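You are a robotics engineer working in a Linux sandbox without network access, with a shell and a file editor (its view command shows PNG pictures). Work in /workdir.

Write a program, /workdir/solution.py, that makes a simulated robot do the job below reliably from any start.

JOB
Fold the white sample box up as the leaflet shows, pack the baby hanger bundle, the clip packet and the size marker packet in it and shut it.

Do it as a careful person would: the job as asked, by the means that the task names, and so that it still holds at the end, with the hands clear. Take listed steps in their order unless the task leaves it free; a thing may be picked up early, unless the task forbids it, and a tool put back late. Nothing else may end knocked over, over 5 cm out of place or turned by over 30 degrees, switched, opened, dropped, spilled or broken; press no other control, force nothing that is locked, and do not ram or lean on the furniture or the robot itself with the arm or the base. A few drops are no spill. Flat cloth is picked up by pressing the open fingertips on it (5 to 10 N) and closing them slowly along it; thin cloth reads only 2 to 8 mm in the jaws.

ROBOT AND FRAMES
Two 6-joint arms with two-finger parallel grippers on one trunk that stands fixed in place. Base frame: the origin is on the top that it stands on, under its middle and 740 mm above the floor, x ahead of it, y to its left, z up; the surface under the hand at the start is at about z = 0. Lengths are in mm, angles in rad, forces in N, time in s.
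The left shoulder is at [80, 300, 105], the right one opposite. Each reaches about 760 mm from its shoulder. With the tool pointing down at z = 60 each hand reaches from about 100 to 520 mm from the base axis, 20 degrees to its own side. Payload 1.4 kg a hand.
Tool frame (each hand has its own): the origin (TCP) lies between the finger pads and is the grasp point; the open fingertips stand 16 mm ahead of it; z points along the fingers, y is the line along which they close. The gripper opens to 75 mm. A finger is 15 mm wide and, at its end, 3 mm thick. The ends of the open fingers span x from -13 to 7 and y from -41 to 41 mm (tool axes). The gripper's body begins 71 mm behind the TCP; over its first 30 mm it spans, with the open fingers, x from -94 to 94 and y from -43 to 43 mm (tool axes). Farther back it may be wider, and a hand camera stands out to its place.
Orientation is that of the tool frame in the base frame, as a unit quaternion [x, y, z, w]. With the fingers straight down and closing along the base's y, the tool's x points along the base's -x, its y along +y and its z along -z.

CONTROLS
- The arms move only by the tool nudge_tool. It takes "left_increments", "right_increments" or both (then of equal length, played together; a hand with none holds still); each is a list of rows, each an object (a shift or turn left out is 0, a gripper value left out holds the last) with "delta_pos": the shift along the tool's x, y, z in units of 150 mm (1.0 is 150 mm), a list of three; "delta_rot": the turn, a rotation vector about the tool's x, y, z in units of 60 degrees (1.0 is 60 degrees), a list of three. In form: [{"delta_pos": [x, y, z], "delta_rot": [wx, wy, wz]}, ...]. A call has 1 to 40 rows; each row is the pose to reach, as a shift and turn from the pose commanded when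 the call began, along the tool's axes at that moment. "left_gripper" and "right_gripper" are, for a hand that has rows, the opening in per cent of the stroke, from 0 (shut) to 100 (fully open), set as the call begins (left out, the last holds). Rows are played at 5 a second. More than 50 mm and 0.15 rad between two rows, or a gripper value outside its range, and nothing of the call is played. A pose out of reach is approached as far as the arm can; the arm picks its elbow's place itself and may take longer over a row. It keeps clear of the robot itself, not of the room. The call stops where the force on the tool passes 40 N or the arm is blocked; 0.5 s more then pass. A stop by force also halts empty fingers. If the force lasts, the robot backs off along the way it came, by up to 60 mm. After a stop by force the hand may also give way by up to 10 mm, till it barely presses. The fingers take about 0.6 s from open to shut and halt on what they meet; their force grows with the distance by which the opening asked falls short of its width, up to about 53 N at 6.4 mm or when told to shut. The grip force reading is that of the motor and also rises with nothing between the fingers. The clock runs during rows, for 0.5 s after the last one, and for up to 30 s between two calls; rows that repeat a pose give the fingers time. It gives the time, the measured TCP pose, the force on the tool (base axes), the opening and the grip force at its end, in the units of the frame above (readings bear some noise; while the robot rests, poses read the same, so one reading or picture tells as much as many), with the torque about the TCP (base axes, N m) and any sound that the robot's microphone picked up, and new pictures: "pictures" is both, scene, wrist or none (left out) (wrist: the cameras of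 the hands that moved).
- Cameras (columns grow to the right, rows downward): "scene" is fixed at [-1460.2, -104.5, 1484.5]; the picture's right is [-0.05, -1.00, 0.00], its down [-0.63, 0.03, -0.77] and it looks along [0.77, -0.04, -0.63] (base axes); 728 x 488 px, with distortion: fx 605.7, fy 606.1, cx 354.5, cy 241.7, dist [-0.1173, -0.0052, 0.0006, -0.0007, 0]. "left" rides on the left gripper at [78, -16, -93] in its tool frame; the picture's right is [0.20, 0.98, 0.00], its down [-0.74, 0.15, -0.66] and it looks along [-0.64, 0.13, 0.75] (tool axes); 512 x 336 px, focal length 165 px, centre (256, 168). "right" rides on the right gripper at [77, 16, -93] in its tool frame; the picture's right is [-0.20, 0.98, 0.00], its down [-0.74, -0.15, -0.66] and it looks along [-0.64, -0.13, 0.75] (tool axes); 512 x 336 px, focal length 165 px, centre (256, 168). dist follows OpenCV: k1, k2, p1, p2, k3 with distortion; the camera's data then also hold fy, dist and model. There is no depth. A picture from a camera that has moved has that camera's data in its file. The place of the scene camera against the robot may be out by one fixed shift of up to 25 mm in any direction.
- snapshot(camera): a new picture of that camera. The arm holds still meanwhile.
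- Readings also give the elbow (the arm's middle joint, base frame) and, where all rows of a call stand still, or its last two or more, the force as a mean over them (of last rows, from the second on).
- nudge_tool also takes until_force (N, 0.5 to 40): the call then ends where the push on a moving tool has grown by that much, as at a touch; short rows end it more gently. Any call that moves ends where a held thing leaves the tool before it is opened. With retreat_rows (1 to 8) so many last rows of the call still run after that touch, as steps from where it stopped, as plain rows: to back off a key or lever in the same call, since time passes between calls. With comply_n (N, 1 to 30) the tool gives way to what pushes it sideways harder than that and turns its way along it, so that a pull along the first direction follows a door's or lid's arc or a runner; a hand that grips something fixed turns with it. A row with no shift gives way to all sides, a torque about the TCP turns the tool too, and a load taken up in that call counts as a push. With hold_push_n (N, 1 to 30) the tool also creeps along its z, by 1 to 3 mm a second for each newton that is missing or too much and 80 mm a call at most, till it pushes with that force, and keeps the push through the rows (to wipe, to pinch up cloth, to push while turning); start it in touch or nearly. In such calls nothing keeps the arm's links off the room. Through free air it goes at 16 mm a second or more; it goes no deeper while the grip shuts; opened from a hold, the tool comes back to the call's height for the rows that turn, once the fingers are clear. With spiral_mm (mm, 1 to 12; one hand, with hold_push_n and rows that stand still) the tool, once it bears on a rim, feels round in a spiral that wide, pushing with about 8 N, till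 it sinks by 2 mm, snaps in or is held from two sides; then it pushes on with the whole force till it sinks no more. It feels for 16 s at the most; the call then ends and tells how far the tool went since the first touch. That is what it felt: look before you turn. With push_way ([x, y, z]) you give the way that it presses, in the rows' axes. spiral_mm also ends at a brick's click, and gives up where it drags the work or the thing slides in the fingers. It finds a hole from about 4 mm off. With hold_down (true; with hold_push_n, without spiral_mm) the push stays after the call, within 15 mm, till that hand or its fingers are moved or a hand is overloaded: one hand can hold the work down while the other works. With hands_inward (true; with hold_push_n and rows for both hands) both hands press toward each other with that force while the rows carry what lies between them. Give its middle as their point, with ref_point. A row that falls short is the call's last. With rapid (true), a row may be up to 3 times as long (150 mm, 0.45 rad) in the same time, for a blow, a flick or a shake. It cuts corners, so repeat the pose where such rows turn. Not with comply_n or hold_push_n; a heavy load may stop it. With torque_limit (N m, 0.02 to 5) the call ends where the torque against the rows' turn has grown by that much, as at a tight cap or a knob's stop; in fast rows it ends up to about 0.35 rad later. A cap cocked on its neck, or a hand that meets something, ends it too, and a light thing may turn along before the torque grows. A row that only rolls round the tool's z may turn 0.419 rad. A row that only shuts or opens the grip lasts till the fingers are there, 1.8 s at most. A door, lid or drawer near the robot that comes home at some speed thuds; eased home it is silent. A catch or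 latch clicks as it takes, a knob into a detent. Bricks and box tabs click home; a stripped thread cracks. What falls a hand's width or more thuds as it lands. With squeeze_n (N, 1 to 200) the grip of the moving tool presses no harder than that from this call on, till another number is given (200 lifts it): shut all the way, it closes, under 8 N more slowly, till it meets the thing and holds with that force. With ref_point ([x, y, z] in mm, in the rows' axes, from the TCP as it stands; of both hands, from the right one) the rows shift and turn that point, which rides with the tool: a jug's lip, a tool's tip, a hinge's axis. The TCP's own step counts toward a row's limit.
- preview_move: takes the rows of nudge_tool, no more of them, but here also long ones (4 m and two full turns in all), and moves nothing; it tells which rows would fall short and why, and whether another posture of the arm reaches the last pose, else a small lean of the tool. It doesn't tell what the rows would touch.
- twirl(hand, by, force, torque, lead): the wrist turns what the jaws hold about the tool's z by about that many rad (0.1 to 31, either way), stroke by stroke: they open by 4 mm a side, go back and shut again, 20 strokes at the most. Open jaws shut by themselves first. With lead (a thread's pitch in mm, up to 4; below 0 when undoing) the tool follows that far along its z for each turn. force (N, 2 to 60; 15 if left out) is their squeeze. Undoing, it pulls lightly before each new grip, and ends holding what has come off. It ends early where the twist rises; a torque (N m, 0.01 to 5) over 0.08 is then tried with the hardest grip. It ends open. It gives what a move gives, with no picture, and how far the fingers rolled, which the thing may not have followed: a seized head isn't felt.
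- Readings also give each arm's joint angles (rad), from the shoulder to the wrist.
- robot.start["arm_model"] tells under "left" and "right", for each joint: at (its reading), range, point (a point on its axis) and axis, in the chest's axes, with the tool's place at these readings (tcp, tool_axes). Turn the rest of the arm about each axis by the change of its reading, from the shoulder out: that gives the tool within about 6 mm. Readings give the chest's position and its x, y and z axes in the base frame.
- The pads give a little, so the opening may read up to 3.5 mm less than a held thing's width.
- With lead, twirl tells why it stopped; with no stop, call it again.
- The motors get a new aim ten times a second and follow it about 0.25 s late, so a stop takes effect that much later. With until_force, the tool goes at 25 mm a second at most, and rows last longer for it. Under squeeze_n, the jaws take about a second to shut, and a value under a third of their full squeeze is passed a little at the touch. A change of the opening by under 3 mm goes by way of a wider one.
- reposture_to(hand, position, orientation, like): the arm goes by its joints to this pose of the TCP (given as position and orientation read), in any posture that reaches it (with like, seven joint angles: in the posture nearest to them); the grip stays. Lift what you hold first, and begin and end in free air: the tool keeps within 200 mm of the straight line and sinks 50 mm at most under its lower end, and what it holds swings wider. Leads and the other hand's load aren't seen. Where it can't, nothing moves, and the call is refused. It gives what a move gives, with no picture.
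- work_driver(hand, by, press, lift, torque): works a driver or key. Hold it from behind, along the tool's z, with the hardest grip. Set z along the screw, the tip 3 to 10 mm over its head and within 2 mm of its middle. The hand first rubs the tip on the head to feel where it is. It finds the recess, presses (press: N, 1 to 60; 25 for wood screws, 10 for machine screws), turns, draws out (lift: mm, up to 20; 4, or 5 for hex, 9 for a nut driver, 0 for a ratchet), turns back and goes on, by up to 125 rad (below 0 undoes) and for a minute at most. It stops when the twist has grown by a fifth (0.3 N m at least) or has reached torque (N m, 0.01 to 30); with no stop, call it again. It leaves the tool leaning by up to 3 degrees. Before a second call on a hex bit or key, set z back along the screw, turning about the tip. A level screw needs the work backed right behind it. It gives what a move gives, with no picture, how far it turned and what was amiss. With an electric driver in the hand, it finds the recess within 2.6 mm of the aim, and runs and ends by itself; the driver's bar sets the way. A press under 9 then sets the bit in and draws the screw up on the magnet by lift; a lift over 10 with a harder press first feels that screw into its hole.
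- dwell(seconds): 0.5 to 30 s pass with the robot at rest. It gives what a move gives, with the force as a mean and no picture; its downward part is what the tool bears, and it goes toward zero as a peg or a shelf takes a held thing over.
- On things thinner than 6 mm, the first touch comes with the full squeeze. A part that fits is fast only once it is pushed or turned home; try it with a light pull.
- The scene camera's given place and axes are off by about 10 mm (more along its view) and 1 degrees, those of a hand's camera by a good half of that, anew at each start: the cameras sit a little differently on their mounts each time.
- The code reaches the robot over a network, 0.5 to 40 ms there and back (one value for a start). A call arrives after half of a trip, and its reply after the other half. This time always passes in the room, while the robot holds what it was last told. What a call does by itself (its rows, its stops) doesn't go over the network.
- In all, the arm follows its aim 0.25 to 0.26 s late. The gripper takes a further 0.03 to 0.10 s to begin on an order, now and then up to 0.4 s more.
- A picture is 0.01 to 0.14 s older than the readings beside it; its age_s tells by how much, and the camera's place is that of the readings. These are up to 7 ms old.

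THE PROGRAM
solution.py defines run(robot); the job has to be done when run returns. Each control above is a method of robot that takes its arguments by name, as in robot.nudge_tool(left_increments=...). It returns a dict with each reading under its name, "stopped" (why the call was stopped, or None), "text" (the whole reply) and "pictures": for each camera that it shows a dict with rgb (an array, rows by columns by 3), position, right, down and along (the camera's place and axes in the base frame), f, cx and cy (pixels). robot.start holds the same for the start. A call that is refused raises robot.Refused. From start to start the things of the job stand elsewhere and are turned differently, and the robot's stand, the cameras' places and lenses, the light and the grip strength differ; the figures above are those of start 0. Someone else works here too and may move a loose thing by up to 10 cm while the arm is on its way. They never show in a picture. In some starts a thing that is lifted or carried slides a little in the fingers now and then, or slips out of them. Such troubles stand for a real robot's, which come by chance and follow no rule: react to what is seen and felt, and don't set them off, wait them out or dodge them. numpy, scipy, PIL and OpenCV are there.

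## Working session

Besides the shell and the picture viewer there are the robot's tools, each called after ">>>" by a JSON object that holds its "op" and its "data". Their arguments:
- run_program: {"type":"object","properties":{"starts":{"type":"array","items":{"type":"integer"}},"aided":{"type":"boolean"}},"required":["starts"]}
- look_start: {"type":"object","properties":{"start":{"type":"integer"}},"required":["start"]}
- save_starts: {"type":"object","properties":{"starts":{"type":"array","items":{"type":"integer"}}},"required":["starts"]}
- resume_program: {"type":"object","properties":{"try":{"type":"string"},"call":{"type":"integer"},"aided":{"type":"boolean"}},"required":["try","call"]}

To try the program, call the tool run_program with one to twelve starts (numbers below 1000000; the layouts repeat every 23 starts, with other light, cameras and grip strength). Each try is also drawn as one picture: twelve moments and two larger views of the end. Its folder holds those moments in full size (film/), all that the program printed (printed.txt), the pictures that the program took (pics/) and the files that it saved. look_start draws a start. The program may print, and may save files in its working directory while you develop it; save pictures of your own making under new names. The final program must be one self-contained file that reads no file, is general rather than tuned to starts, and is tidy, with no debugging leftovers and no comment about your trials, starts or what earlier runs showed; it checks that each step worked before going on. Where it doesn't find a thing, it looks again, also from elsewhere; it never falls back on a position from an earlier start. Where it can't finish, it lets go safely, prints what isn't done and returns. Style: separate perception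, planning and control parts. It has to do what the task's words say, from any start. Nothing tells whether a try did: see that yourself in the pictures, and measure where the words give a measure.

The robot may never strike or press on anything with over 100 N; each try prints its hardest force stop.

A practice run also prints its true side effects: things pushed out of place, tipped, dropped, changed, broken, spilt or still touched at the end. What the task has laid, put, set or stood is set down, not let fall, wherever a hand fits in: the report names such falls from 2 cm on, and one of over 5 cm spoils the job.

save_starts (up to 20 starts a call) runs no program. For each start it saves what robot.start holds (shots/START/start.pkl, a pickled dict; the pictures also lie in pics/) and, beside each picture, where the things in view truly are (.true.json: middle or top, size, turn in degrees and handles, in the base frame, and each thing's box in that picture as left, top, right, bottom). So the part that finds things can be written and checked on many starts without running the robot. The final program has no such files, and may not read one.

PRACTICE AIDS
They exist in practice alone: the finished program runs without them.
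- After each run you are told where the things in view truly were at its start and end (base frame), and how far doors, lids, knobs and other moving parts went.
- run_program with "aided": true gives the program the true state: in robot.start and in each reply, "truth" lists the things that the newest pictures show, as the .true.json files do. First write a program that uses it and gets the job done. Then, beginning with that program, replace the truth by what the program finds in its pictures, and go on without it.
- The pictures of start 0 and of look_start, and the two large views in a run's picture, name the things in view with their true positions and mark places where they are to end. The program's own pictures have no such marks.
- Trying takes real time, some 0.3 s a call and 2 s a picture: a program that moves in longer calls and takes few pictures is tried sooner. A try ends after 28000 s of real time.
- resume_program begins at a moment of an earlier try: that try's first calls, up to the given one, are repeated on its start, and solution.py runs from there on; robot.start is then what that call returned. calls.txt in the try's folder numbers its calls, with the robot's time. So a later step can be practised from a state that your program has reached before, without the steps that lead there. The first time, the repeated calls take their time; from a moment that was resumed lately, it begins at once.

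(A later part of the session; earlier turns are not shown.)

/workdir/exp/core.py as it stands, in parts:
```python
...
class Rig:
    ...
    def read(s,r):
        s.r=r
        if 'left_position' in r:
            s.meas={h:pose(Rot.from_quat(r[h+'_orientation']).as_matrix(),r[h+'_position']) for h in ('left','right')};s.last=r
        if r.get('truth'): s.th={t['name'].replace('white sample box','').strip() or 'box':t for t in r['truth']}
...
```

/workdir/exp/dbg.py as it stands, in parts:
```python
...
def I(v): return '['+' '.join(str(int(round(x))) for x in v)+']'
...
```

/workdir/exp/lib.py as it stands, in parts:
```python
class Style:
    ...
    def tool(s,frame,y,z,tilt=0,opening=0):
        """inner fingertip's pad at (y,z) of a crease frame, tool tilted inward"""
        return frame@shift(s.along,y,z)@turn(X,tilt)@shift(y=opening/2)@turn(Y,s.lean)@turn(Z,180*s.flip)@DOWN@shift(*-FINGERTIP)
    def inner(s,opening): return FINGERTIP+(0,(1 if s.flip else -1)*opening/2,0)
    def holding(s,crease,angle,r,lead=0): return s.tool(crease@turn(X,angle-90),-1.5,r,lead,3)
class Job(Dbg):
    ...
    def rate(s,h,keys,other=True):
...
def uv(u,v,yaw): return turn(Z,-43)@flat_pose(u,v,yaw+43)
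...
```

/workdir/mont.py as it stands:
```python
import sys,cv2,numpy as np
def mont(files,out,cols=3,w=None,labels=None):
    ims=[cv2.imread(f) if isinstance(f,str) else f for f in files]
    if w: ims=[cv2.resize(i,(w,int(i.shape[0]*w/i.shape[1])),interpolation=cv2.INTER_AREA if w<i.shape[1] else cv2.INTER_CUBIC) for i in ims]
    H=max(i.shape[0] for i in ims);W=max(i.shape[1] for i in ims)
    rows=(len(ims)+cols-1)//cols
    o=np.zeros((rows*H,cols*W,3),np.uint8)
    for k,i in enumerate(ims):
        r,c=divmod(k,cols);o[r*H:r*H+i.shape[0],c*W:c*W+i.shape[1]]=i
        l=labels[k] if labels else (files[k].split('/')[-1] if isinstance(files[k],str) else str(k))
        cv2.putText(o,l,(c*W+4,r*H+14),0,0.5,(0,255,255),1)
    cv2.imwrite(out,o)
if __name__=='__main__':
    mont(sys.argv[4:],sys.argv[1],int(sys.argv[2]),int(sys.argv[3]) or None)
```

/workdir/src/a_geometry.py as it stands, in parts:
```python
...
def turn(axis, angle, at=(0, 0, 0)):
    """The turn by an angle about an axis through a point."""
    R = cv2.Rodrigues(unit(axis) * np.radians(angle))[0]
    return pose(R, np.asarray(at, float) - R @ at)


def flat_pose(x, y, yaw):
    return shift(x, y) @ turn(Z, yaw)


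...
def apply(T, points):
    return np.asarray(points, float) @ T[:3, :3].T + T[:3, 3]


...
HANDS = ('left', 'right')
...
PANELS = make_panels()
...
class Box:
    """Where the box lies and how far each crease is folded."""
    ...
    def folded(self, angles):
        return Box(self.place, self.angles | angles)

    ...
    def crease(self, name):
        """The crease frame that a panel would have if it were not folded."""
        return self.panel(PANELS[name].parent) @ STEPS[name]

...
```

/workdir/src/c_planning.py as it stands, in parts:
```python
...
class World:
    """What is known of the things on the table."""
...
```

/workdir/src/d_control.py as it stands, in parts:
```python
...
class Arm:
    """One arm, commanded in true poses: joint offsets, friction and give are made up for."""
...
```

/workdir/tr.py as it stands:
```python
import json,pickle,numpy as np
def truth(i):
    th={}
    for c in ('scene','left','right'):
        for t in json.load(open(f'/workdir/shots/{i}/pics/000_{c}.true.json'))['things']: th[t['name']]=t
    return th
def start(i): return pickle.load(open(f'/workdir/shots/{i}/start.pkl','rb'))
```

```bash
cd /workdir; cat src/b_perception.py; cat t1.py pt.py t2.py
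```

```text
# ======================================================================================
# Perception: pictures and the calibration of the hands' cameras
# ======================================================================================

FINGER_CORNERS = np.array([(x, y, z) for x, z, thick in ((-7, 16, 3), (7, 8, 3), (7, -55, 24), (-90, -67, 24))
                           for y in (0, thick)], float)
SEEN_TIP = (-6.5, 1.5, 16.0)
# Expected size of the errors: joint offsets (degrees), then the camera mount's turn (degrees) and shift (mm).
CALIBRATION_SPREAD = np.array([1.5] * 3 + [2.0] * 3 + [0.6] * 3 + [3.0] * 3)


def small_motion(values):
    return pose(cv2.Rodrigues(np.radians(values[:3]))[0], values[3:6])


class View:
    """A picture with its camera; for a hand's camera also the joint angles that were read."""

    def __init__(self, picture, hand=None, joints=None, opening=0.0):
        self.hand, self.joints, self.opening = hand, joints, opening
        self.rgb = picture['rgb'].astype(np.float32)
        self.size = np.array(self.rgb.shape[1::-1])
        self.focal = np.array([picture['f'], picture.get('fy', picture['f'])])
        self.centre = np.array([picture['cx'], picture['cy']]) - 0.5
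        self.radial = np.array(picture.get('dist', np.zeros(2)))[:2]
        axes = np.stack([picture['right'], picture['down'], picture['along']], 1)
        self.given = pose(Rotation.from_matrix(axes).as_matrix(), picture['position'])
        self.free = np.ones(self.rgb.shape[:2], np.uint8)
        self.screens = np.zeros((0, 4))
        if hand:
            self.mount = inverse(tool_pose(hand, joints)) @ self.given
            self.hide_gripper(opening)
        self.off_table = self.rgb[..., 0] - 0.45 * self.rgb[..., 2]

    def hide_gripper(self, opening):
        for side in (1, -1):
            pixels = self.project(self.mount, (FINGER_CORNERS + (0, opening / 2, 0)) * (1, side, 1))[0]
            cv2.fillConvexPoly(self.free, cv2.convexHull(pixels.astype(np.int32)), 0)
        cv2.rectangle(self.free, (110, 262), (402, 336), 0, -1)
        self.free = cv2.erode(self.free, cv2.getStructuringElement(cv2.MORPH_ELLIPSE, (27, 27)))

    def camera(self, errors):
        """The true pose of the camera, given the errors of each hand."""
        if not self.hand:
            return self.given
        error = errors[self.hand]
        return tool_pose(self.hand, self.joints + np.radians(error[:6])) @ self.mount @ small_motion(error[6:])

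    def project(self, camera, points):
        local = (points - camera[:3, 3]) @ camera[:3, :3]
        flat = local[..., :2] / np.maximum(local[..., 2:], 1.0)
        if self.radial.any():
            squared = np.minimum((flat ** 2).sum(-1, keepdims=True), 1.0)
            flat = flat * (1 + self.radial[0] * squared + self.radial[1] * squared ** 2)
        return flat * self.focal + self.centre, local[..., 2]

    def rays(self, camera, pixels):
        flat = seen = (np.asarray(pixels, float) - self.centre) / self.focal
        for _ in range(5 if self.radial.any() else 0):
            squared = (flat ** 2).sum(-1, keepdims=True)
            flat = seen / (1 + self.radial[0] * squared + self.radial[1] * squared ** 2)
        return unit(np.concatenate([flat, np.ones_like(flat[..., :1])], -1)) @ camera[:3, :3].T

    def usable(self, pixels, depth, border=6):
        inside = (depth > 15) & (pixels > border).all(-1) & (pixels < self.size - 1 - border).all(-1)
        index = np.where(inside[..., None], pixels, 0).astype(int)
        return inside & (self.free[index[..., 1], index[..., 0]] > 0)

    def screened(self, camera, rays):
        """Which rays meet a part of the robot."""
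        offsets = self.screens[:, :3] - camera[:3, 3]
        along = rays @ offsets.T
        return ((along > 0) & ((offsets ** 2).sum(1) - along ** 2 < self.screens[:, 3] ** 2)).any(-1)


def sample(image, pixels):
    flat = pixels.reshape(len(pixels), -1, 2).astype(np.float32)
    values = cv2.remap(image, flat, None, cv2.INTER_LINEAR, borderMode=cv2.BORDER_REPLICATE)
    return values.reshape(pixels.shape[:-1] + image.shape[2:])


def visible_fingertips(opening):
    return np.array([(SEEN_TIP[0], side * (opening / 2 + SEEN_TIP[1]), SEEN_TIP[2]) for side in (1, -1)])


def find_fingertips(views, zoom=4, half=24):
    """The pixels of the two open fingertips, which are dark in all views of a hand; NaN where unclear."""
    view = views[0]
    brightest = np.max([each.rgb[..., 2] for each in views], 0)
    found = []
    for tip in visible_fingertips(view.opening):
        expected, behind = view.project(view.mount, np.array([tip, tip + (10, 3 * np.sign(tip[1]), -20)]))[0]
        corner = expected.astype(int) - half
        patch = brightest[corner[1]:corner[1] + 2 * half, corner[0]:corner[0] + 2 * half]
        patch = cv2.resize(patch, None, fx=zoom, fy=zoom, interpolation=cv2.INTER_CUBIC)
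        dark, bright = np.percentile(patch, (3, 60))
        labels = ndimage.label(patch < (dark + bright) / 2)[0]
        rows, columns = np.nonzero(labels == np.bincount(labels.ravel(), minlength=2)[1:].argmax() + 1)
        pixels = (np.c_[columns, rows] + 0.5) / zoom - 0.5 + corner
        pixel = np.full(2, np.nan)
        if bright > 1.5 * dark and 60 < len(pixels) / zoom ** 2 < 900:
            way = unit(expected - behind)
            ahead = pixels @ way
            pixel = pixels[ahead > ahead.max() - 2.5].mean(0) + 1.1 * way
        found.append(pixel if np.linalg.norm(pixel - expected) < 18 else np.full(2, np.nan))
    return np.array(found)


# ======================================================================================
# Perception: the edges of the box
# ======================================================================================

PANEL_NAMES = list(PANELS)


def panel_edges(name):
    """Start, end and outward normal of each edge of a panel, in its crease frame."""
    starts = PANELS[name].outline
    ends = np.roll(starts, -1, 0)
    normals = unit(np.cross(ends - starts, Z))
    return starts, ends, normals * np.sign(((starts - starts.mean(0)) * normals).sum(1))[:, None]


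def make_edge_marks(spacing=5.0):
    """Points along the panels' edges: panel, point, outward normal, and whether the flutes show there."""
    marks = []
    flat = Box(np.eye(4)).panels()
    for index, name in enumerate(PANEL_NAMES):
        for start, end, normal in zip(*panel_edges(name)):
            count = int(np.linalg.norm(end - start) / spacing)
            for share in (np.arange(1, count) / max(count, 1)):
                point = start + share * (end - start)
                beyond = apply(flat[name], point + 0.6 * normal)[None]
                crease = any(panel_holds(other, apply(inverse(flat[other]), beyond))[0] for other in PANELS)
                if not (name == 'inner wall' and 40 < abs(point[0]) < 85 and normal[1] > 0.9):
                    fluted = not crease and abs(flat[name][0, :3] @ normal) > 0.8
                    marks.append((index, *point, *normal, fluted))
    marks = np.array(marks)
    return marks[:, 0].astype(int), marks[:, 1:4], marks[:, 4:7], marks[:, 7] > 0


def panel_planes(name):
    starts, _, normals = panel_edges(name)
    return np.vstack([normals, Z, -Z]), np.r_[(starts * normals).sum(1), CARD / 2, CARD / 2]


PANEL_PLANES = {name: panel_planes(name) for name in PANELS}


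def panel_holds(name, points):
    normals, limits = PANEL_PLANES[name]
    return (points @ normals.T <= limits).all(-1)


MARK_PANEL, MARK_POINT, MARK_NORMAL, MARK_FLUTED = make_edge_marks()


def panel_depths(frames, origin, rays):
    """How far each ray goes till it meets each panel."""
    depths = []
    for name, frame in zip(PANEL_NAMES, frames):
        normals, limits = PANEL_PLANES[name]
        normals = normals @ frame[:3, :3].T
        slopes = rays @ normals.T
        reach = (limits - normals @ (origin - frame[:3, 3])) / np.where(slopes == 0, 1e-9, slopes)
        enter = np.where(slopes < 0, reach, 0).max(1)
        depths.append(np.where(enter < np.where(slopes >= 0, reach, np.inf).min(1), enter, np.inf))
    return np.stack(depths, 1)


def panel_frames(box):
    frames = box.panels()
    return np.array([frames[name] for name in PANEL_NAMES])


def placed(frames, panels, points):
    return np.einsum('nij,nj->ni', frames[panels, :3, :3], points) + frames[panels, :3, 3]


class Edges:
    """The edges of the box that a view should show: outlines against the table, and fluted rims on card."""

    def __init__(self, view, camera, frames, leaflet=None, panels=None):
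        marks = np.arange(len(MARK_PANEL)) if panels is None else np.flatnonzero(np.isin(MARK_PANEL, panels))
        middles = placed(frames, MARK_PANEL[marks], MARK_POINT[marks])
        pixels, depth = view.project(camera, middles)
        keep = view.usable(pixels, depth)
        marks, middles, pixels, depth = marks[keep], middles[keep], pixels[keep], depth[keep]
        panel, axes, eye = MARK_PANEL[marks], frames[MARK_PANEL[marks], :3, :3], camera[:3, 3]
        outward, face = np.einsum('nij,nj->ni', axes, MARK_NORMAL[marks]), axes[:, :, 2]
        tangent = view.project(camera, middles + np.cross(outward, face))[0] - pixels
        normal = unit(tangent[:, ::-1] * (1, -1) + 1e-9)

        def across(step):
            return ((view.project(camera, middles + step)[0] - pixels) * normal).sum(1)

        normal *= np.where(across(outward) < 0, -1, 1)[:, None]
        half = across(face * CARD / 2)
        rim = np.abs(half)[:, None]
        rays = view.rays(camera, pixels)
        distance = np.linalg.norm(middles - eye, axis=1)
        front = panel_depths(frames, eye, rays)
        front[np.arange(len(marks)), panel] = np.inf
        behind = panel_depths(frames, eye, view.rays(camera, pixels + (rim + 3) * normal)).min(1)
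        clear = (front.min(1) > distance - 4) & ~view.screened(camera, rays)
        outline = np.isinf(behind) & (across(20 * outward) + 2 * rim[:, 0] > 3)
        if leaflet is not None:
            beyond = middles[:, None] + rays[:, None] * np.arange(0, 400, 25)[:, None]
            outline &= ((leaflet_distance(beyond, leaflet) > 20) | (beyond[..., 2] < -20)).all(1)
        fluted = (~np.isinf(behind) & (behind > distance + 8) & MARK_FLUTED[marks] & (rim[:, 0] > 0.6)
                  & ((outward * rays).sum(1) < -0.3))
        keep = clear & (outline | fluted)
        shifts = np.where(outline, np.sign(half) * CARD / 2, 0)
        self.view, self.panel, self.outline = view, panel[keep], outline[keep]
        self.points = (MARK_POINT[marks] + shifts[:, None] * Z)[keep]
        self.pixels = (pixels + (rim * normal) * outline[:, None])[keep]
        self.normals, self.rim, self.scale = normal[keep], rim[keep], view.focal[0] / depth[keep]

    def profiles(self, reach):
        """How much the picture looks like each edge, at steps across it."""
        steps = np.arange(-reach, reach + 0.01, 0.25)

        def along(image, offset):
            return sample(image, self.pixels[:, None] + (steps + offset)[..., None] * self.normals[:, None])

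        card, blue = self.view.off_table, np.ascontiguousarray(self.view.rgb[..., 2])
        inner, outer = along(card, -1.5), along(card, 1.5)
        contrast = (inner - outer) / (np.abs(inner) + np.abs(outer) + 14)
        slope = along(card, -0.75) - along(card, 0.75)
        dark = along(blue, -self.rim / 2) + along(blue, self.rim / 2)
        flank = 2 * np.minimum(along(blue, -self.rim - 2), along(blue, self.rim + 2))
        ridge = 1.6 * (flank - dark) / (flank + 20)
        outline = self.outline[:, None]
        return steps, np.where(outline, contrast, ridge), np.where(outline, slope, ridge)

    def match(self, reach):
        """Find each edge within a reach (pixels) of where it should be."""
        self.found, self.misses = np.zeros(len(self.panel), bool), np.zeros(len(self.panel))
        if len(self.panel):
            steps, likeness, sharpness = self.profiles(reach + 1)
            best = (likeness * (1 - 0.3 * (steps / (reach + 1)) ** 2)).argmax(1)
            weights = np.where(np.abs(steps - steps[best][:, None]) <= 1.5, np.maximum(sharpness, 0), 0)
            weights = np.maximum(weights - 0.6 * weights.max(1, keepdims=True), 0) + 1e-9
            self.misses = weights @ steps / weights.sum(1)
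            self.found = (likeness.max(1) > 0.3) & (np.abs(self.misses) < reach + 0.5)
        self.targets = self.pixels + self.misses[:, None] * self.normals
        return self

    def residuals(self, camera, frames):
        pixels = self.view.project(camera, placed(frames, self.panel, self.points))[0]
        return ((pixels - self.targets) * self.normals).sum(1)[self.found]


def fit_box(views, box, errors, leaflet, creases=(), hands=(), reaches=(12, 8, 5, 3, 2), place_spread=30.0):
    """Fit the box's place, some creases and, if asked, the errors of some hands to the views."""
    creases = list(creases)
    first = 3 + len(creases)
    start = np.r_[np.zeros(3), [box.angles[name] for name in creases], *[errors[hand] for hand in hands]]
    centre = np.r_[start[:first], np.zeros(12 * len(hands))]
    spread = np.r_[place_spread, place_spread, place_spread / 3, [15.0] * len(creases),
                   *[CALIBRATION_SPREAD for _ in hands]]

    def unpack(x):
        return (Box(box.place @ flat_pose(*x[:3]), box.angles | dict(zip(creases, x[3:first]))),
                errors | {hand: x[first + 12 * k:first + 12 * k + 12] for k, hand in enumerate(hands)})

    def scene(x):
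        trial, trial_errors = unpack(x)
        return panel_frames(trial), [view.camera(trial_errors) for view in views]

    def residuals(frames, cameras):
        return np.concatenate([edges.residuals(camera, frames) for edges, camera in zip(seen, cameras)])

    x = start
    for reach in reaches:
        frames, cameras = scene(x)
        seen = [Edges(view, camera, frames, leaflet).match(reach) for view, camera in zip(views, cameras)]
        values = residuals(frames, cameras)
        slopes = []
        for k, step in enumerate(0.02 * np.eye(len(x))):
            trial, trial_errors = unpack(x + step)
            moved = ((panel_frames(trial), cameras) if k < first else
                     (frames, [view.camera(trial_errors) for view in views]))
            slopes.append((residuals(*moved) - values) / 0.02)
        slopes, step = np.array(slopes).T, np.zeros(len(x))
        for width in np.geomspace(reach / 1.5, max(reach / 5, 0.6), 6):
            weights = 0.25 / (1 + ((values + slopes @ step) / width) ** 2) ** 2
            information = slopes.T @ (slopes * weights[:, None]) + np.diag(spread ** -2.0)
            step = -np.linalg.solve(information, slopes.T @ (values * weights) + (x - centre) / spread ** 2)
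        x = x + step
    frames, cameras = scene(x)
    seen = [Edges(view, camera, frames, leaflet).match(2) for view, camera in zip(views, cameras)]
    return Fit(*unpack(x), seen, dict(zip(['x', 'y', 'yaw'] + creases, np.sqrt(np.diag(np.linalg.inv(information))))))


class Fit:
    """A fitted box, the errors of the hands, how uncertain each value is and how well the pictures agree."""

    def __init__(self, box, errors, seen, doubt):
        self.box, self.errors, self.seen, self.doubt = box, errors, seen, doubt
        self.panel = np.concatenate([edges.panel for edges in seen])
        self.agrees = np.concatenate([edges.found for edges in seen])

    def agreement(self, names=PANEL_NAMES):
        """The share of the expected edge points of these panels that the pictures show."""
        chosen = np.isin(self.panel, [PANEL_NAMES.index(name) for name in names])
        return self.agrees[chosen].sum() / (chosen.sum() + 3)
exec(open('/workdir/pt.py').read())
for run in ('012_start12','012_start13','012_start35'):
    L=pickle.load(open(f'runs/{run}/log.pkl','rb'))[:26];b=L[0]['truth']['box'];B=Box(flat_pose(*b['centre'][:2],b['yaw']))
    V=[View(e['pics']['right'],'right',joints_for('right',e['meas']['right']),e['last']['right_grip_width']) for e in L]
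    for VV in (V,V[::2],V[1::2],V[::4]):
        t=time.time();f=fit_box(VV,B.moved(B.place@flat_pose(5,-5,1)),{'right':np.zeros(12)},None,hands=['right'],reaches=(25,18,12,8,5,3,2,2))
        E=inverse(B.place)@f.box.place
        print(run,len(VV),'%.1fs'%(time.time()-t),E[:2,3],round(yaw_of(E),1),f.errors['right'],round(f.agreement(),2),np.median(np.abs(np.concatenate([e.misses[e.found] for e in f.seen]))).round(2),np.mean(np.concatenate([e.misses[e.found] for e in f.seen])).round(2))
mont([draw(e) for e in f.seen[:4]],'v/a.png',2)
# perception test helpers
import sys,pickle,time;sys.path.insert(0,'/workdir')
exec(''.join(open(f'/workdir/src/{n}.py').read() for n in ('a_geometry','b_perception','c_planning')))
from mont import mont
np.set_printoptions(suppress=True,precision=1,linewidth=200)
def draw(e):
    im=(e.view.rgb[...,::-1]*np.where(e.view.free>0,1,.6)[...,None]).astype(np.uint8).copy()
    for p,f,o in zip(e.pixels,e.found,e.outline): cv2.circle(im,tuple(p.round().astype(int).tolist()),1,((0,255,0) if o else (255,255,0)) if f else (0,0,255),-1)
    return im
exec(open('/workdir/pt.py').read())
D=[]
for run in ('012_start12','012_start13','012_start35'):
    L=pickle.load(open(f'runs/{run}/log.pkl','rb'))[:26];b=L[0]['truth']['box'];B=Box(flat_pose(*b['centre'][:2],b['yaw']))
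    V=[View(e['pics']['right'],'right',joints_for('right',e['meas']['right']),e['last']['right_grip_width']) for e in L]
    f=fit_box(V,B,{'right':np.zeros(12)},None,hands=['right'],reaches=(25,18,12,8,5,3,2,2));O=[v for v in V if v.opening>70];v=O[0]
    D.append((v,v.mount@small_motion(f.errors['right'][6:]),find_fingertips(O)));print([round(o.opening,1) for o in O])
def res(x,D): return np.concatenate([(v.project(C,np.array([(x[0],s*(37.5+x[1]),x[2]) for s in (1,-1)]))[0]-p).ravel() for v,C,p in D])
r=least_squares(res,[7,1.5,8],args=(D,));print(r.x,r.fun)
for d in D: r=least_squares(res,[7,1.5,8],args=([d],));print(r.x,r.fun)
im=np.max([o.rgb for o in O],0)[120:200,180:340,::-1].astype(np.uint8);im=cv2.resize(im,None,fx=6,fy=6,interpolation=cv2.INTER_CUBIC)
for p in D[-1][2]: cv2.circle(im,tuple(((p-(180,120)+.5)*6).astype(int).tolist()),2,(0,0,255),-1)
cv2.imwrite('v/a.png',im)
```

```bash
cd /workdir; ext(){ awk -v f="^def $2" '$0~f{p=1;print;next} p&&/^[^ ]/{p=0} p' $1; }; ext runs/032_start12/solution.py prebend; ext runs/033_start12/solution.py break_front; ext runs/035_start12/solution.py front_wall; ext runs/036_start12/solution.py roll_over; cat exp/x11.py exp/x19.py exp/x20.py exp/fake.py; for r in 031 032 033 035 036; do ext runs/${r}_start12/solution.py main; done
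```

```text
def prebend(s,h):
    b=s.see();C=b.crease('inner wall');L=56;ig=['inner wall','wall top'];A=s.arms[h]
    keys=lambda st:[(shift(z=18)@st.tool(C,-6,1.5,-3,75),75,b,ig),(st.tool(C,-6,1.5,-3,75),75,b,ig,(-Z*22,st.inner(75)))]+[(st.tool(C,0,1.5,t,L),L,b,ig,(-Z*22,st.inner(L))) for t in (35,45,55,62)]+[(st.holding(C,92,58),30,b,ig)]
    st=s.choose(h,[Style(a,l,f) for a in range(-40,41,10) for l in (-10,0,10) for f in (0,1)],keys)
    t=s.lift_flap(h,'inner wall',st,C,L,6,(62,62,55,55,55),8)
    s.move(h,st.tool(C,0,1.5,28,3),spin=25,push=(-Z*15,FINGERTIP),hold=15);s.tell('deep',h)
    s.move(h,st.tool(C,0,1.5,-4,3),spin=35,push=(-Z*5,FINGERTIP));s.tell('back',h)
    s.grip(h,70,squeeze_n=200,hold=1);s.move(h,st.holding(C,92,58));s.tell('out',h)
def break_front(s,h,top=52,L=68):
    b=s.see();C=b.crease('front wall');ig=['inner wall','wall top','front wall'];A=s.arms[h]
    keys=lambda st:[(st.tool(C,30,70,0,75),75,b,ig),(st.tool(C,-2,6,0,75),75,b,ig),(st.tool(C,-3,1.5,0,75),75,b,ig,(-Z*22,st.inner(75)))]+[(st.tool(C,-3,1.5,t,L),L,b,ig,(-Z*22,st.inner(L))) for t in (top*.6,top*.8,top)]
    st=s.choose(h,[Style(a,l,f) for a in range(-40,41,10) for l in (-10,0,10) for f in (0,1)],keys)
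    P=(-Z*22,st.inner(L))
    s.travel(h,st.tool(C,30,70,0,75),75,squeeze_n=200)
    s.move(h,[st.tool(C,28,25,0,75),st.tool(C,5,10,0,75)],speed=60,push=(b.place[:3,1]*1.5,FINGERTIP));s.tell('in',h)
    s.move(h,st.tool(C,-7,1.5,0,75),speed=40,push=(b.place[:3,1]*2,FINGERTIP));s.tell('at',h)
    s.grip(h,75,push=(-Z*22,st.inner(75)),hold=0);s.tell('press',h)
    s.move(h,st.tool(C,-3,1.5,0,L),opening=0,push=P,squeeze_n=16,hold=6);s.tell('pinch',h)
    for t in (top*.4,top*.7,top):
        s.move(h,st.tool(C,-3,1.5,t,A.opening+2),spin=25,push=P);s.tell('roll',h)
    s.wait(6);s.tell('creep',h)
    s.move(h,st.tool(C,-3,1.5,22,A.opening+2),spin=35,push=(-Z*8,st.inner(L)));s.tell('back',h)
    s.grip(h,75,squeeze_n=200,hold=2);s.move(h,[st.tool(C,5,12,10,75),st.tool(C,22,90,5,75)]);s.tell('out',h)
def front_wall(s,h,r=24):
    b=s.see();ig=['inner wall','wall top','front wall'];A=s.arms[h];c0,c2,c3=[b.angles[n] for n in ig[::-1]]
    def held(st,c1,a,r=r):
        bb=b.folded({'front wall':c1});return st.holding(bb.crease('inner wall'),a-c1-c2,r)
    a0=c0+c2+c3;plan=[(c,a0+(142-a0)*k/5) for k,c in enumerate(np.linspace(c0,90,6)[1:],1)]
    keys=lambda st:[(held(st,c0,a0,62),50,b,ig),(held(st,c0,a0),50,b,ig)]+[(held(st,c,a),3,b,ig) for c,a in plan]+[(held(st,48,112,62),20,b,ig)]
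    st=s.choose(h,[Style(a,l,f) for a in range(-40,41,10) for l in (-10,0,10) for f in (0,1)],keys)
    s.travel(h,held(st,c0,a0,62),60);s.move(h,held(st,c0,a0),speed=60);s.tell('at',h);s.grip(h,0,hold=3);s.tell('grip',h);F=np.zeros(3)
    for c,a in plan:
        F=s.follow(h,held(st,c,a),F,speed=50,spin=25,limit=6);s.tell('up',h);print('   F',b.place[:3,:3].T@F)
    s.grip(h,0,push=(F,FINGERTIP),hold=30);s.tell('held',h)
    s.move(h,[held(st,68,126),held(st,48,112)],speed=50);s.tell('rest',h);s.grip(h,24,hold=1);s.move(h,held(st,48,112,62));s.tell('out',h)
    return st
def roll_over(s,h,op=50):
    b=s.see();C=b.crease('front wall');A=s.arms[h];ig=['inner wall','wall top','front wall']
    def T(o,c1,c2,c3,d,k,off=1.5):
        P=b.folded({'front wall':c1,'wall top':c2,'inner wall':c3}).panel('inner wall');p=apply(inverse(C)@P,(0,d,-off))
        return o[0].tool(C,p[1]+3*max(0,sind(c1+c2+c3)),p[2],o[1]*k,op)
    c1,c2,c3=(b.angles['front wall'],b.angles['wall top'],b.angles['inner wall'])
    plan=[(c,c2+k/2,c3+4*k,17+k,k/5) for k,c in enumerate(np.linspace(c1,90,6)[1:],1)]+[(90,12,78,25,1),(90,13,93,28,1),(90,15,105,31,1)]
    keys=lambda o:[(T(o,c1,c2,c3,17,0,18),op,b,ig)]+[(T(o,*p),op,b,ig) for p in plan]+[(o[0].tool(C,-8.5,22,0,10),10,b,ig)]
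    o=s.choose(h,[(Style(a,l,f),t) for a in (0,) for l in (-10,0,10) for f in (0,1) for t in (-15,-10,-5)],keys,pen=lambda o:abs(o[0].lean)*.02+o[1]*.1);st=o[0]
    s.travel(h,T(o,c1,c2,c3,17,0,18),op);s.tell('at',h);F=np.zeros(3)
    for p in plan:
        F=s.follow(h,T(o,*p),F,st.inner(op),speed=50,hold=1,limit=14);s.tell('push',h);print('   F',b.place[:3,:3].T@F)
    for w,z,k in ((31,48,.8),(26,41,.6),(21,35,.4),(16,30,.2),(10,27,0)):
        F=s.follow(h,st.tool(C,1.5-w,z,o[1]*k,w),F,st.inner(w),speed=25,opening=w if w>10 else 0,hold=2,limit=16);s.tell('pinch',h);print('   F',b.place[:3,:3].T@F)
    s.grip(h,30);s.tell('open',h);s.move(h,shift(z=60)@A.aim);s.tell('out',h)
def refold(g,h,name,over,r=30):
    b=g.see();C=b.crease(name);ig=[name];now=b.angles[name]
    keys=lambda st:[(st.holding(C,now,80),30,b,ig),(st.holding(C,now,r),30,b,ig),(st.holding(C,over,r,4),3,b.folded({name:over}),list(PANELS))]
    st=g.choose(h,[Style(a,l,f) for a in (-30,0,30) for l in (-30,-15,0,15,30) for f in (0,1)],keys)
    g.travel(h,st.holding(C,now,80),30,squeeze_n=200);g.move(h,st.holding(C,now,r),speed=60)
    g.grip(h,0,hold=3);C=g.see().crease(name)
    g.move(h,[st.holding(C,t,r,4*(t-now)/(over-now)) for t in np.linspace(now,over,6)[1:]],spin=35,hold=1,push=(-Z*3,FINGERTIP));g.tell('over');g.wait(8);g.tell('held')
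    g.move(h,[st.holding(C,t,r) for t in np.linspace(over,86,4)[1:]],spin=35)
def main(robot):
    g=Job(robot);g.setup(prev='030_start12');h='right';A=g.arms[h];g.resync(h);b=g.see();g.tell('s')
    refold(g,h,'right side',147);g.carry(h,uv(495,-85,47));g.let_go(h)
    g.prebend(h);g.see()
    g.pin('left',[(50,240),(80,200),(0,240),(80,280)],25)
    for n in ('right front ear','left front ear'):
        for k in range(3):
            now=g.see().angles[n]
            if now<80: g.fold_ear(h,n,now,hold=20)
    g.tell('ears');g.front_wall(h);g.tell('fw');g.roll_over(h);g.snap('right');g.tell('end')
PALM=np.array([-90.,0,-71])
def main(robot):
    g=Job(robot);g.resume('036_start12',265,15);h='right';A=g.arms[h];s=g;g.tell('s')
    b=s.see();C=b.crease('front wall');x=A.tool[:3,0]@C[:3,0];flip=int(x>0);sg=-1 if flip else 1;print('flip',flip)
    def T(along,lean,w,z): return Style(-sg*along,sg*lean,flip).tool(C,1.5-w,z,0,w)
    s.grip(h,24,hold=1);s.move(h,T(10,5,24,25),speed=60);s.tell('down')
    s.move(h,T(45,24,24,32),speed=60);s.tell('lean')
    s.move(h,T(45,24,12,30),opening=12,speed=60,hold=3);s.tell('close')
    for z in (20,10):
        s.move(h,T(45,24,12,z),speed=30,hold=1);s.tell(f'z{z}')
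    s.snap('scene')
    for F in (10,18,26,32):
        s.move(h,T(45,24,12,16),push=(-Z*F,PALM),hold=3);s.tell(f'F{F}')
    s.snap('right')
    s.move(h,T(45,24,12,25),hold=1);s.tell('off');s.grip(h,30,hold=3);s.tell('open')
PALM=np.array([-90.,0,-71])
def main(robot):
    g=Job(robot);g.resume('044_start12',291);h='right';A=g.arms[h];s=g;g.tell('s');g.maxstops=3
    b=s.see();C=b.crease('front wall');flip=1;sg=-1
    def T(along,lean,w,z): return Style(-sg*along,sg*lean,flip).tool(C,1.5-w,z,0,w)
    def tot(): a=s.see().angles;print('     ',[round(a[n],1) for n in ('front wall','wall top','inner wall')])
    s.move(h,T(35,24,10,25),opening=0,squeeze_n=10,hold=12);s.tell('shut');tot()
    s.move(h,T(35,24,10,18),hold=1);s.tell('on')
    for F in (18,26,32): s.grip(h,0,push=(-Z*F,PALM),hold=4);s.tell(f'F{F}');tot()
    s.wait(4);s.tell('creep');tot()
    s.grip(h,10.2,push=(-Z*32,PALM),hold=6);s.tell('10.2');tot()
    s.move(h,shift(z=9)@A.aim,hold=1);s.tell('off');s.grip(h,40,hold=3,squeeze_n=200);s.tell('open');tot()
# kinematic stand-in robot for dry runs (no physics)
import sys,copy;sys.path.insert(0,'/workdir')
import solution as S,numpy as np
from tr import *
from scipy.spatial.transform import Rotation as R
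class Fake:
    class Refused(Exception): pass
    def __init__(s,i):
        s.start=dict(start(i));s.start['truth']=list(truth(i).values());s.r={k:v for k,v in s.start.items() if k!='pictures'};s.r['stopped']=None;s.r['text']='';s.t=0
    def snapshot(s,camera): return dict(s.r,pictures=s.start['pictures'])
    def dwell(s,seconds): return s.r
    def nudge_tool(s,**a):
        for h in S.HANDS:
            if h+'_increments' in a:
                T0=S.pose(R.from_quat(s.r[h+'_orientation']).as_matrix(),s.r[h+'_position']);L=T0;s.t+=len(a[h+'_increments'])*.2+.5
                for w in a[h+'_increments']:
                    T=T0@S.pose(R.from_rotvec(np.array(w['delta_rot'])*np.pi/3).as_matrix(),np.array(w['delta_pos'])*150);d,an=S.gap(L,T);assert d<50 and an<8.59,(d,an);L=T
                s.r[h+'_position']=T[:3,3];s.r[h+'_orientation']=R.from_matrix(T[:3,:3]).as_quat()
                if h+'_gripper' in a: s.r[h+'_grip_width']=a[h+'_gripper']*.75
        return dict(s.r)
def from_log(run,k):
    L=pickle.load(open(f'/workdir/runs/{run}/log.pkl','rb'));f=Fake(int(run.split('start')[1]));l=L[k]
    th=[dict(t,name=t['name']) for t in l['th'].values()];f.start['truth']=f.r['truth']=th
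    for h in S.HANDS:
        ll=[x for x in L[:k%len(L)+1] if x['h']==h]
        if ll:
            T=S.tool_pose(h,ll[-1]['q']-np.radians(S.DQ[12][h]))
            for d in (f.r,f.start): d[h+'_position']=T[:3,3];d[h+'_orientation']=R.from_matrix(T[:3,:3]).as_quat();d[h+'_grip_width']=ll[-1]['g']
    return f
if __name__=='__main__':
    import os,time;f=Fake(int(sys.argv[1])) if sys.argv[1].isdigit() else from_log(sys.argv[1],int(sys.argv[2]));os.chdir('/workdir/v');S.Dbg.tell=lambda *a,**k:0;t=time.time();S.run(f);print('sim',f.t,'cpu',time.time()-t)
def main(robot):
    g=Job(robot);g.setup(prev='030_start12');h='right';A=g.arms[h];g.resync(h);b=g.see();g.tell('s')
    refold(g,h,'right side',147);g.carry(h,uv(495,-85,47));g.let_go(h)
    g.prebend(h);g.see()
    g.pin('left',[(50,240),(80,200),(0,240),(80,280)],25)
    for n in ('right front ear','left front ear'):
        for k in range(3):
            now=g.see().angles[n]
            if now<80: g.fold_ear(h,n,now,hold=20)
    g.tell('ears');g.front_wall(h);g.tell('fw');g.roll_over(h);g.snap('right');g.tell('end')
def main(robot):
    g=Job(robot);g.setup(prev='031_start12');h='right';A=g.arms[h];g.move(h,shift(z=45)@A.aim);g.resync(h);g.snap('right');b=g.see();g.tell('s')
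    g.fold_ear(h,'left front ear',b.angles['left front ear'],hold=20)
    g.tell('ears');g.front_wall(h);g.tell('fw');g.roll_over(h);g.snap('right');g.tell('end')
def main(robot):
    g=Job(robot);g.setup(prev='032_start12');h='right';A=g.arms[h];g.resync(h);g.snap('right');b=g.see();g.tell('s');g.tell('left','left')
    g.break_front(h,TOP);g.tell('left','left');g.roll_over(h);g.snap('right');g.tell('end')
def main(robot):
    g=Job(robot);g.setup(prev='033_start12',at=10);h='right';A=g.arms[h];g.resync(h);g.arms['left'].restart();g.snap('right');b=g.see();g.tell('s')
    g.move('left',shift(z=30)@g.arms['left'].aim);g.pin('left',[(50,240),(80,200),(0,240),(80,280)],25)
    g.front_wall(h);g.roll_over(h);g.tell('left','left');g.snap('right');g.tell('end')
def main(robot):
    g=Job(robot);g.setup(prev='035_start12',at=11);h='right';A=g.arms[h];g.resync(h);g.arms['left'].restart();g.snap('right');b=g.see();g.tell('s')
    g.move('left',shift(z=30)@g.arms['left'].aim);g.pin('left',[(50,240),(80,200),(0,240),(80,280)],25)
    g.roll_over(h);g.tell('left','left');g.snap('right');g.tell('end')
```

View /workdir/start0/pics/000_scene.png

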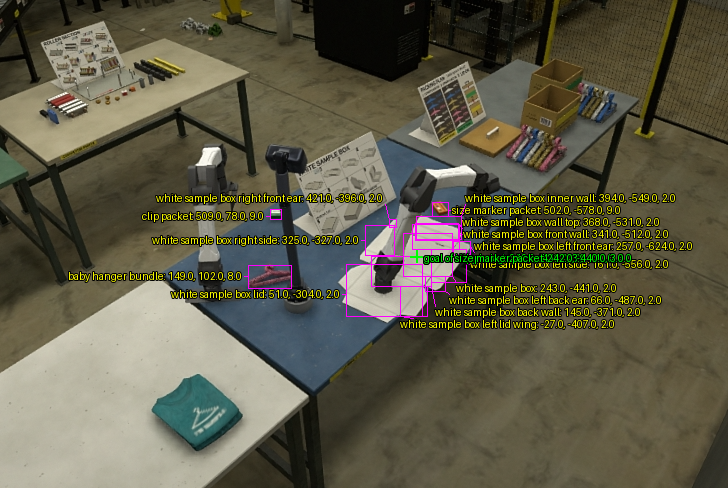

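```bash
cd /workdir
cat tr.py; cat > p1.py <<'E'
exec(''.join(open(f'/workdir/{n}.py').read() for n in ('src/a_geometry','src/c_planning','src/d_control','exp/dbg','exp/lib')))
from tr import *
U=turn(Z,43)
for i in range(23):
    t=truth(i);L=t['leaflet'];F=U@flat_pose(*L['centre'][:2],L['yaw']);b=t[[k for k in t if k.endswith('box')][0]]
    s=f"{i} leaf {I(apply(F,(-210,-96,0))[:2])} {I(apply(F,(210,-96,0))[:2])} box {I(apply(U,b['centre'])[:2])} {b['yaw']:.0f}"
    for k in t:
        if 'packet' in k and 'goal' not in k or k=='baby hanger bundle': s+=f" {k[:4]} {I(apply(U,t[k]['centre'])[:2])}{t[k]['yaw']+43:.0f}"
    print(s)
print([k for k in t if 'box' not in k])
E
python3 p1.py
```

```text
import json,pickle,numpy as np
def truth(i):
    th={}
    for c in ('scene','left','right'):
        for t in json.load(open(f'/workdir/shots/{i}/pics/000_{c}.true.json'))['things']: th[t['name']]=t
    return th
def start(i): return pickle.load(open(f'/workdir/shots/{i}/start.pkl','rb'))Traceback (most recent call last):
  File "/workdir/p1.py", line 5, in <module>
    t=truth(i);L=t['leaflet'];F=U@flat_pose(*L['centre'][:2],L['yaw']);b=t[[k for k in t if k.endswith('box')][0]]
                 ~^^^^^^^^^^^
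KeyError: 'leaflet'
```

```bash
cd /workdir; python3 - <<'E'
from tr import *
for i in range(23): print(i,[k for k in truth(i) if 'box' not in k and 'goal' not in k])
print([ (k,v) for k,v in truth(12).items() if 'box' not in k])
E
cat lay.py | head -40
```

```text
0 ['baby hanger bundle', 'clip packet', 'size marker packet']
1 ['baby hanger bundle', 'clip packet', 'size marker packet', 'leaflet']
2 ['baby hanger bundle', 'clip packet', 'size marker packet', 'leaflet']
3 ['baby hanger bundle', 'clip packet', 'size marker packet', 'leaflet']
4 ['baby hanger bundle', 'clip packet', 'size marker packet', 'leaflet']
5 ['baby hanger bundle', 'clip packet', 'size marker packet']
6 ['baby hanger bundle', 'clip packet', 'size marker packet', 'leaflet']
7 ['baby hanger bundle', 'clip packet', 'size marker packet']
8 ['baby hanger bundle', 'clip packet', 'size marker packet', 'leaflet']
9 ['baby hanger bundle', 'clip packet', 'size marker packet', 'leaflet']
10 ['baby hanger bundle', 'clip packet', 'size marker packet']
11 ['baby hanger bundle', 'clip packet', 'size marker packet', 'leaflet']
12 ['baby hanger bundle', 'clip packet', 'size marker packet', 'leaflet']
13 ['baby hanger bundle', 'clip packet', 'size marker packet', 'leaflet']
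14 ['baby hanger bundle', 'clip packet', 'size marker packet']
15 ['baby hanger bundle', 'clip packet', 'size marker packet', 'leaflet']
16 ['baby hanger bundle', 'clip packet', 'size marker packet']
17 ['baby hanger bundle', 'clip packet', 'size marker packet']
18 ['baby hanger bundle', 'clip packet', 'size marker packet', 'leaflet']
19 ['baby hanger bundle', 'clip packet', 'size marker packet', 'leaflet']
20 ['baby hanger bundle', 'clip packet', 'size marker packet', 'leaflet']
21 ['baby hanger bundle', 'clip packet', 'size marker packet', 'leaflet']
22 ['baby hanger bundle', 'clip packet', 'size marker packet', 'leaflet']
[('baby hanger bundle', {'name': 'baby hanger bundle', 'centre': [210.0, 102.0, 8.0], 'size': [180.0, 89.0, 17.0], 'yaw': 49.0, 'tilt': 0, 'foot_top_z': [0.0, 17.0]}), ('clip packet', {'name': 'clip packet', 'centre': [310.0, 314.0, 9.0], 'size': [85.0, 45.0, 17.0], 'yaw': -21.0, 'tilt': 0, 'foot_top_z': [0.0, 17.0]}), ('size marker packet', {'name': 'size marker packet', 'centre': [537.0, -549.0, 9.0], 'size': [70.0, 40.0, 17.0], 'yaw': -139.0, 'tilt': 0, 'foot_top_z': [0.0, 17.0], 'box': [124, 187, 163, 212]}), ('leaflet', {'name': 'leaflet', 'centre': [572.0, -137.0, 133.0], 'size': [420.0, 193.0, 265.0], 'yaw': -34.0, 'tilt': 0, 'foot_top_z': [0.0, 265.0], 'box': [268, 0, 512, 336]})]
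import sys;sys.path.insert(0,'/workdir')
import numpy as np,cv2
from tr import *
from mont import mont
exec(open('src/a_geometry.py').read())
def px(p): p=np.asarray(p,float);return np.stack([(650-p[...,1])/4,(950-p[...,0])/4],-1).round().astype(np.int32)
def draw(i):
    t=truth(i);im=np.full((320,410,3),60,np.uint8)
    for x in range(-200,1000,200): cv2.line(im,tuple(px((x,650))),tuple(px((x,-1000))),(80,80,80))
    for y in range(-1000,700,200): cv2.line(im,tuple(px((950,y))),tuple(px((-400,y))),(80,80,80))
    b=t['white sample box'];B=Box(flat_pose(*b['centre'][:2],b['yaw']))
    for n,F in B.panels().items(): cv2.polylines(im,[px(apply(F,PANELS[n].outline))],True,(255,255,255))
    for n,c in (('leaflet',(0,255,255)),('baby hanger bundle',(200,100,255)),('clip packet',(0,255,0)),('size marker packet',(0,140,255))):
        if n in t:
            x=t[n];s=np.array(x['size'][:2])/2;cv2.polylines(im,[px(apply(flat_pose(*x['centre'][:2],x['yaw']),[(s[0],s[1],0),(-s[0],s[1],0),(-s[0],-s[1],0),(s[0],-s[1],0)]))],True,c)
    for p in ((60,300),(60,-300),(0,0)): cv2.circle(im,tuple(px(p)),10,(0,0,255),-1)
    E=flat_pose(0,0,-43);cv2.line(im,tuple(px(apply(E,(-300,-251,0)))),tuple(px(apply(E,(1100,-251,0)))),(255,100,0))
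    return im
if __name__=='__main__': mont([draw(i) for i in range(23)],'v/lay.png',5,None,[str(i) for i in range(23)])
```

```bash
cd /workdir; sed -i "s/t=truth(i);L=t\['leaflet'\]/t=truth(i);L=t.get('leaflet') or truth(i+23 if i<17 else i).get('leaflet',{'centre':[0,0],'yaw':0})/" p1.py; python3 p1.py
```

```text
0 leaf [-88 -213] [219 73] box [478 -157] 54 baby [39 176]148 clip [319 404]-49 size [761 -80]-120
1 leaf [262 154] [680 198] box [448 -91] 43 baby [-9 196]-135 clip [35 464]164 size [848 -56]-15
2 leaf [317 219] [731 154] box [486 -68] 74 baby [125 204]54 clip [118 403]-79 size [795 44]-49
3 leaf [274 202] [694 180] box [550 -23] 46 baby [153 273]59 clip [178 427]-26 size [838 -103]149
4 leaf [195 162] [614 147] box [513 -108] 65 baby [52 333]182 clip [259 449]70 size [704 130]-3
5 leaf [-88 -213] [219 73] box [559 -133] 41 baby [66 337]-77 clip [256 406]-111 size [795 56]-63
6 leaf [209 162] [629 155] box [422 -85] -144 baby [109 150]109 clip [115 338]-30 size [759 145]48
7 leaf [-88 -213] [219 73] box [523 -98] 57 baby [38 176]29 clip [209 437]-54 size [824 -100]85
8 leaf [341 157] [761 149] box [473 -87] 28 baby [16 317]8 clip [250 404]-114 size [892 4]134
9 leaf [177 240] [597 226] box [401 9] 37 baby [-26 196]-104 clip [110 424]-57 size [667 194]-69
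10 leaf [-88 -213] [219 73] box [476 -140] 31 baby [69 283]220 clip [414 412]-38 size [850 -166]139
11 leaf [282 248] [700 211] box [481 -60] 40 baby [63 224]34 clip [102 446]117 size [864 -37]160
12 leaf [319 162] [734 228] box [449 -12] 53 baby [84 218]92 clip [13 441]22 size [767 -35]-96
13 leaf [275 126] [684 221] box [481 -83] 64 baby [62 170]110 clip [26 356]-11 size [769 72]75
14 leaf [-88 -213] [219 73] box [525 -120] 25 baby [54 261]-17 clip [113 104]-112 size [815 -31]153
15 leaf [303 228] [722 206] box [431 -96] 30 baby [59 218]-54 clip [185 441]-73 size [744 -135]158
16 leaf [-88 -213] [219 73] box [482 -114] 55 baby [111 247]97 clip [211 450]-21 size [847 -106]75
17 leaf [-88 -213] [219 73] box [468 -128] 56 baby [176 179]90 clip [201 357]-81 size [771 20]84
18 leaf [289 223] [709 238] box [446 -6] 74 baby [83 217]217 clip [127 444]-50 size [696 155]192
19 leaf [200 218] [620 218] box [528 -62] 54 baby [-40 175]-98 clip [94 449]-41 size [830 -69]-44
20 leaf [368 152] [776 253] box [468 -82] 41 baby [12 191]-116 clip [215 318]-106 size [912 13]-39
21 leaf [229 219] [648 190] box [433 -24] 43 baby [-25 188]81 clip [24 416]100 size [711 -19]198
22 leaf [263 147] [683 154] box [495 -63] 65 baby [87 315]182 clip [-93 388]15 size [764 -160]216
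['baby hanger bundle', 'clip packet', 'size marker packet', 'leaflet']
```

```bash
cd /workdir; cat > pl.py <<'E'
exec(''.join(open(f'/workdir/{n}.py').read() for n in ('src/a_geometry','src/c_planning','src/d_control','exp/dbg','exp/lib')))
from tr import *
class J(Job):
    def __init__(s,lay=22):
        s.w=World();L=truth(lay)['leaflet'];s.w.leaflet=flat_pose(*L['centre'][:2],L['yaw']);s.arms={h:Arm(h) for h in HANDS}
    def best(s,h,styles,keys):
        return min([(s.rate(h,keys(st),False),st) for st in styles],key=lambda a:a[0][0])
FRONT={'left side':89,'right side':89,'left front ear':90,'right front ear':90,'front wall':90,'wall top':89,'inner wall':91}
E
cat > p2.py <<'E'
exec(open('pl.py').read())
g=J(22)
def flap(b,name,over,alongs,r=24,tilt=62):
    C=b.crease(name);L=PANELS[name].length;ig=[name]
    keys=lambda st:[(st.tool(C,-9,1.5,-3,75),75,b,ig,(-Z*22,st.inner(75))),(st.tool(C,0,1.5,tilt,L),L,b,ig,(-Z*22,st.inner(L))),(st.holding(C,over,r,4),3,b.folded({name:over}),ig+['lid']),(st.holding(C,80,L+25),20,b,ig)]
    r_,st=g.best('right',[Style(a,l,f) for a in alongs for l in (-30,0,30) for f in (0,1)],keys);return f'{min(r_[0],99):4.1f}'
BE=FRONT|{'left back ear':85,'right back ear':85}
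for u in (560,600,640,680,720,760):
    print(u,end=' | ')
    for v,yaw in ((-120,47),(-80,47),(-40,47),(0,47),(-80,32),(-40,62),(-120,32)):
        b=Box(uv(u,v,yaw),BE);print(flap(b,'left lid wing',155,(-25,25)),flap(b,'right lid wing',155,(-25,25)),flap(b.folded({'left lid wing':90,'right lid wing':90}),'tuck',105,(-60,0,60)),end=' | ')
    print()
E
time python3 p2.py
```

```text
560 | 49.4 30.7 27.8 | 56.6 24.7 29.3 | 99.0 23.8 13.8 | 99.0 46.3  8.1 | 99.0 18.8  7.7 | 22.5 31.8 77.7 | 99.0 18.2 13.8 | 
600 | 27.8 39.5 78.7 | 57.1 25.4 26.7 | 99.0 17.0 13.8 | 89.8 64.7  7.6 | 99.0 29.4  7.3 | 19.4 28.6 99.0 | 99.0 16.5 13.8 | 
640 | 15.2 13.9 67.8 | 25.2  9.1 77.3 | 89.1 23.3 42.0 | 60.1 38.5 17.5 | 99.0 42.7  6.4 |  8.4  1.8 81.1 | 93.1 43.9 13.8 | 
680 |  8.9  6.7 56.5 | 10.2  1.4 47.6 | 64.4  1.6 31.2 | 38.0 12.5 13.7 | 99.0 16.2  9.7 |  7.8  1.3 50.0 | 60.8 15.1 21.0 | 
720 |  8.6  1.0 49.7 | 10.2  1.1 50.5 | 24.1  1.7 13.5 | 21.4 17.5  8.3 | 99.0 29.1  6.8 |  7.0  1.3 99.0 | 30.4  2.2 12.4 | 
760 |  7.9  1.1 99.0 | 13.9  1.2 99.0 | 14.5  1.5 99.0 |  8.7 25.6 99.0 | 99.0 26.2  0.6 |  1.3  1.3 99.0 | 18.9  2.0  6.6 | 
real	0m15.748s
user	0m14.918s
sys	0m0.123s
```

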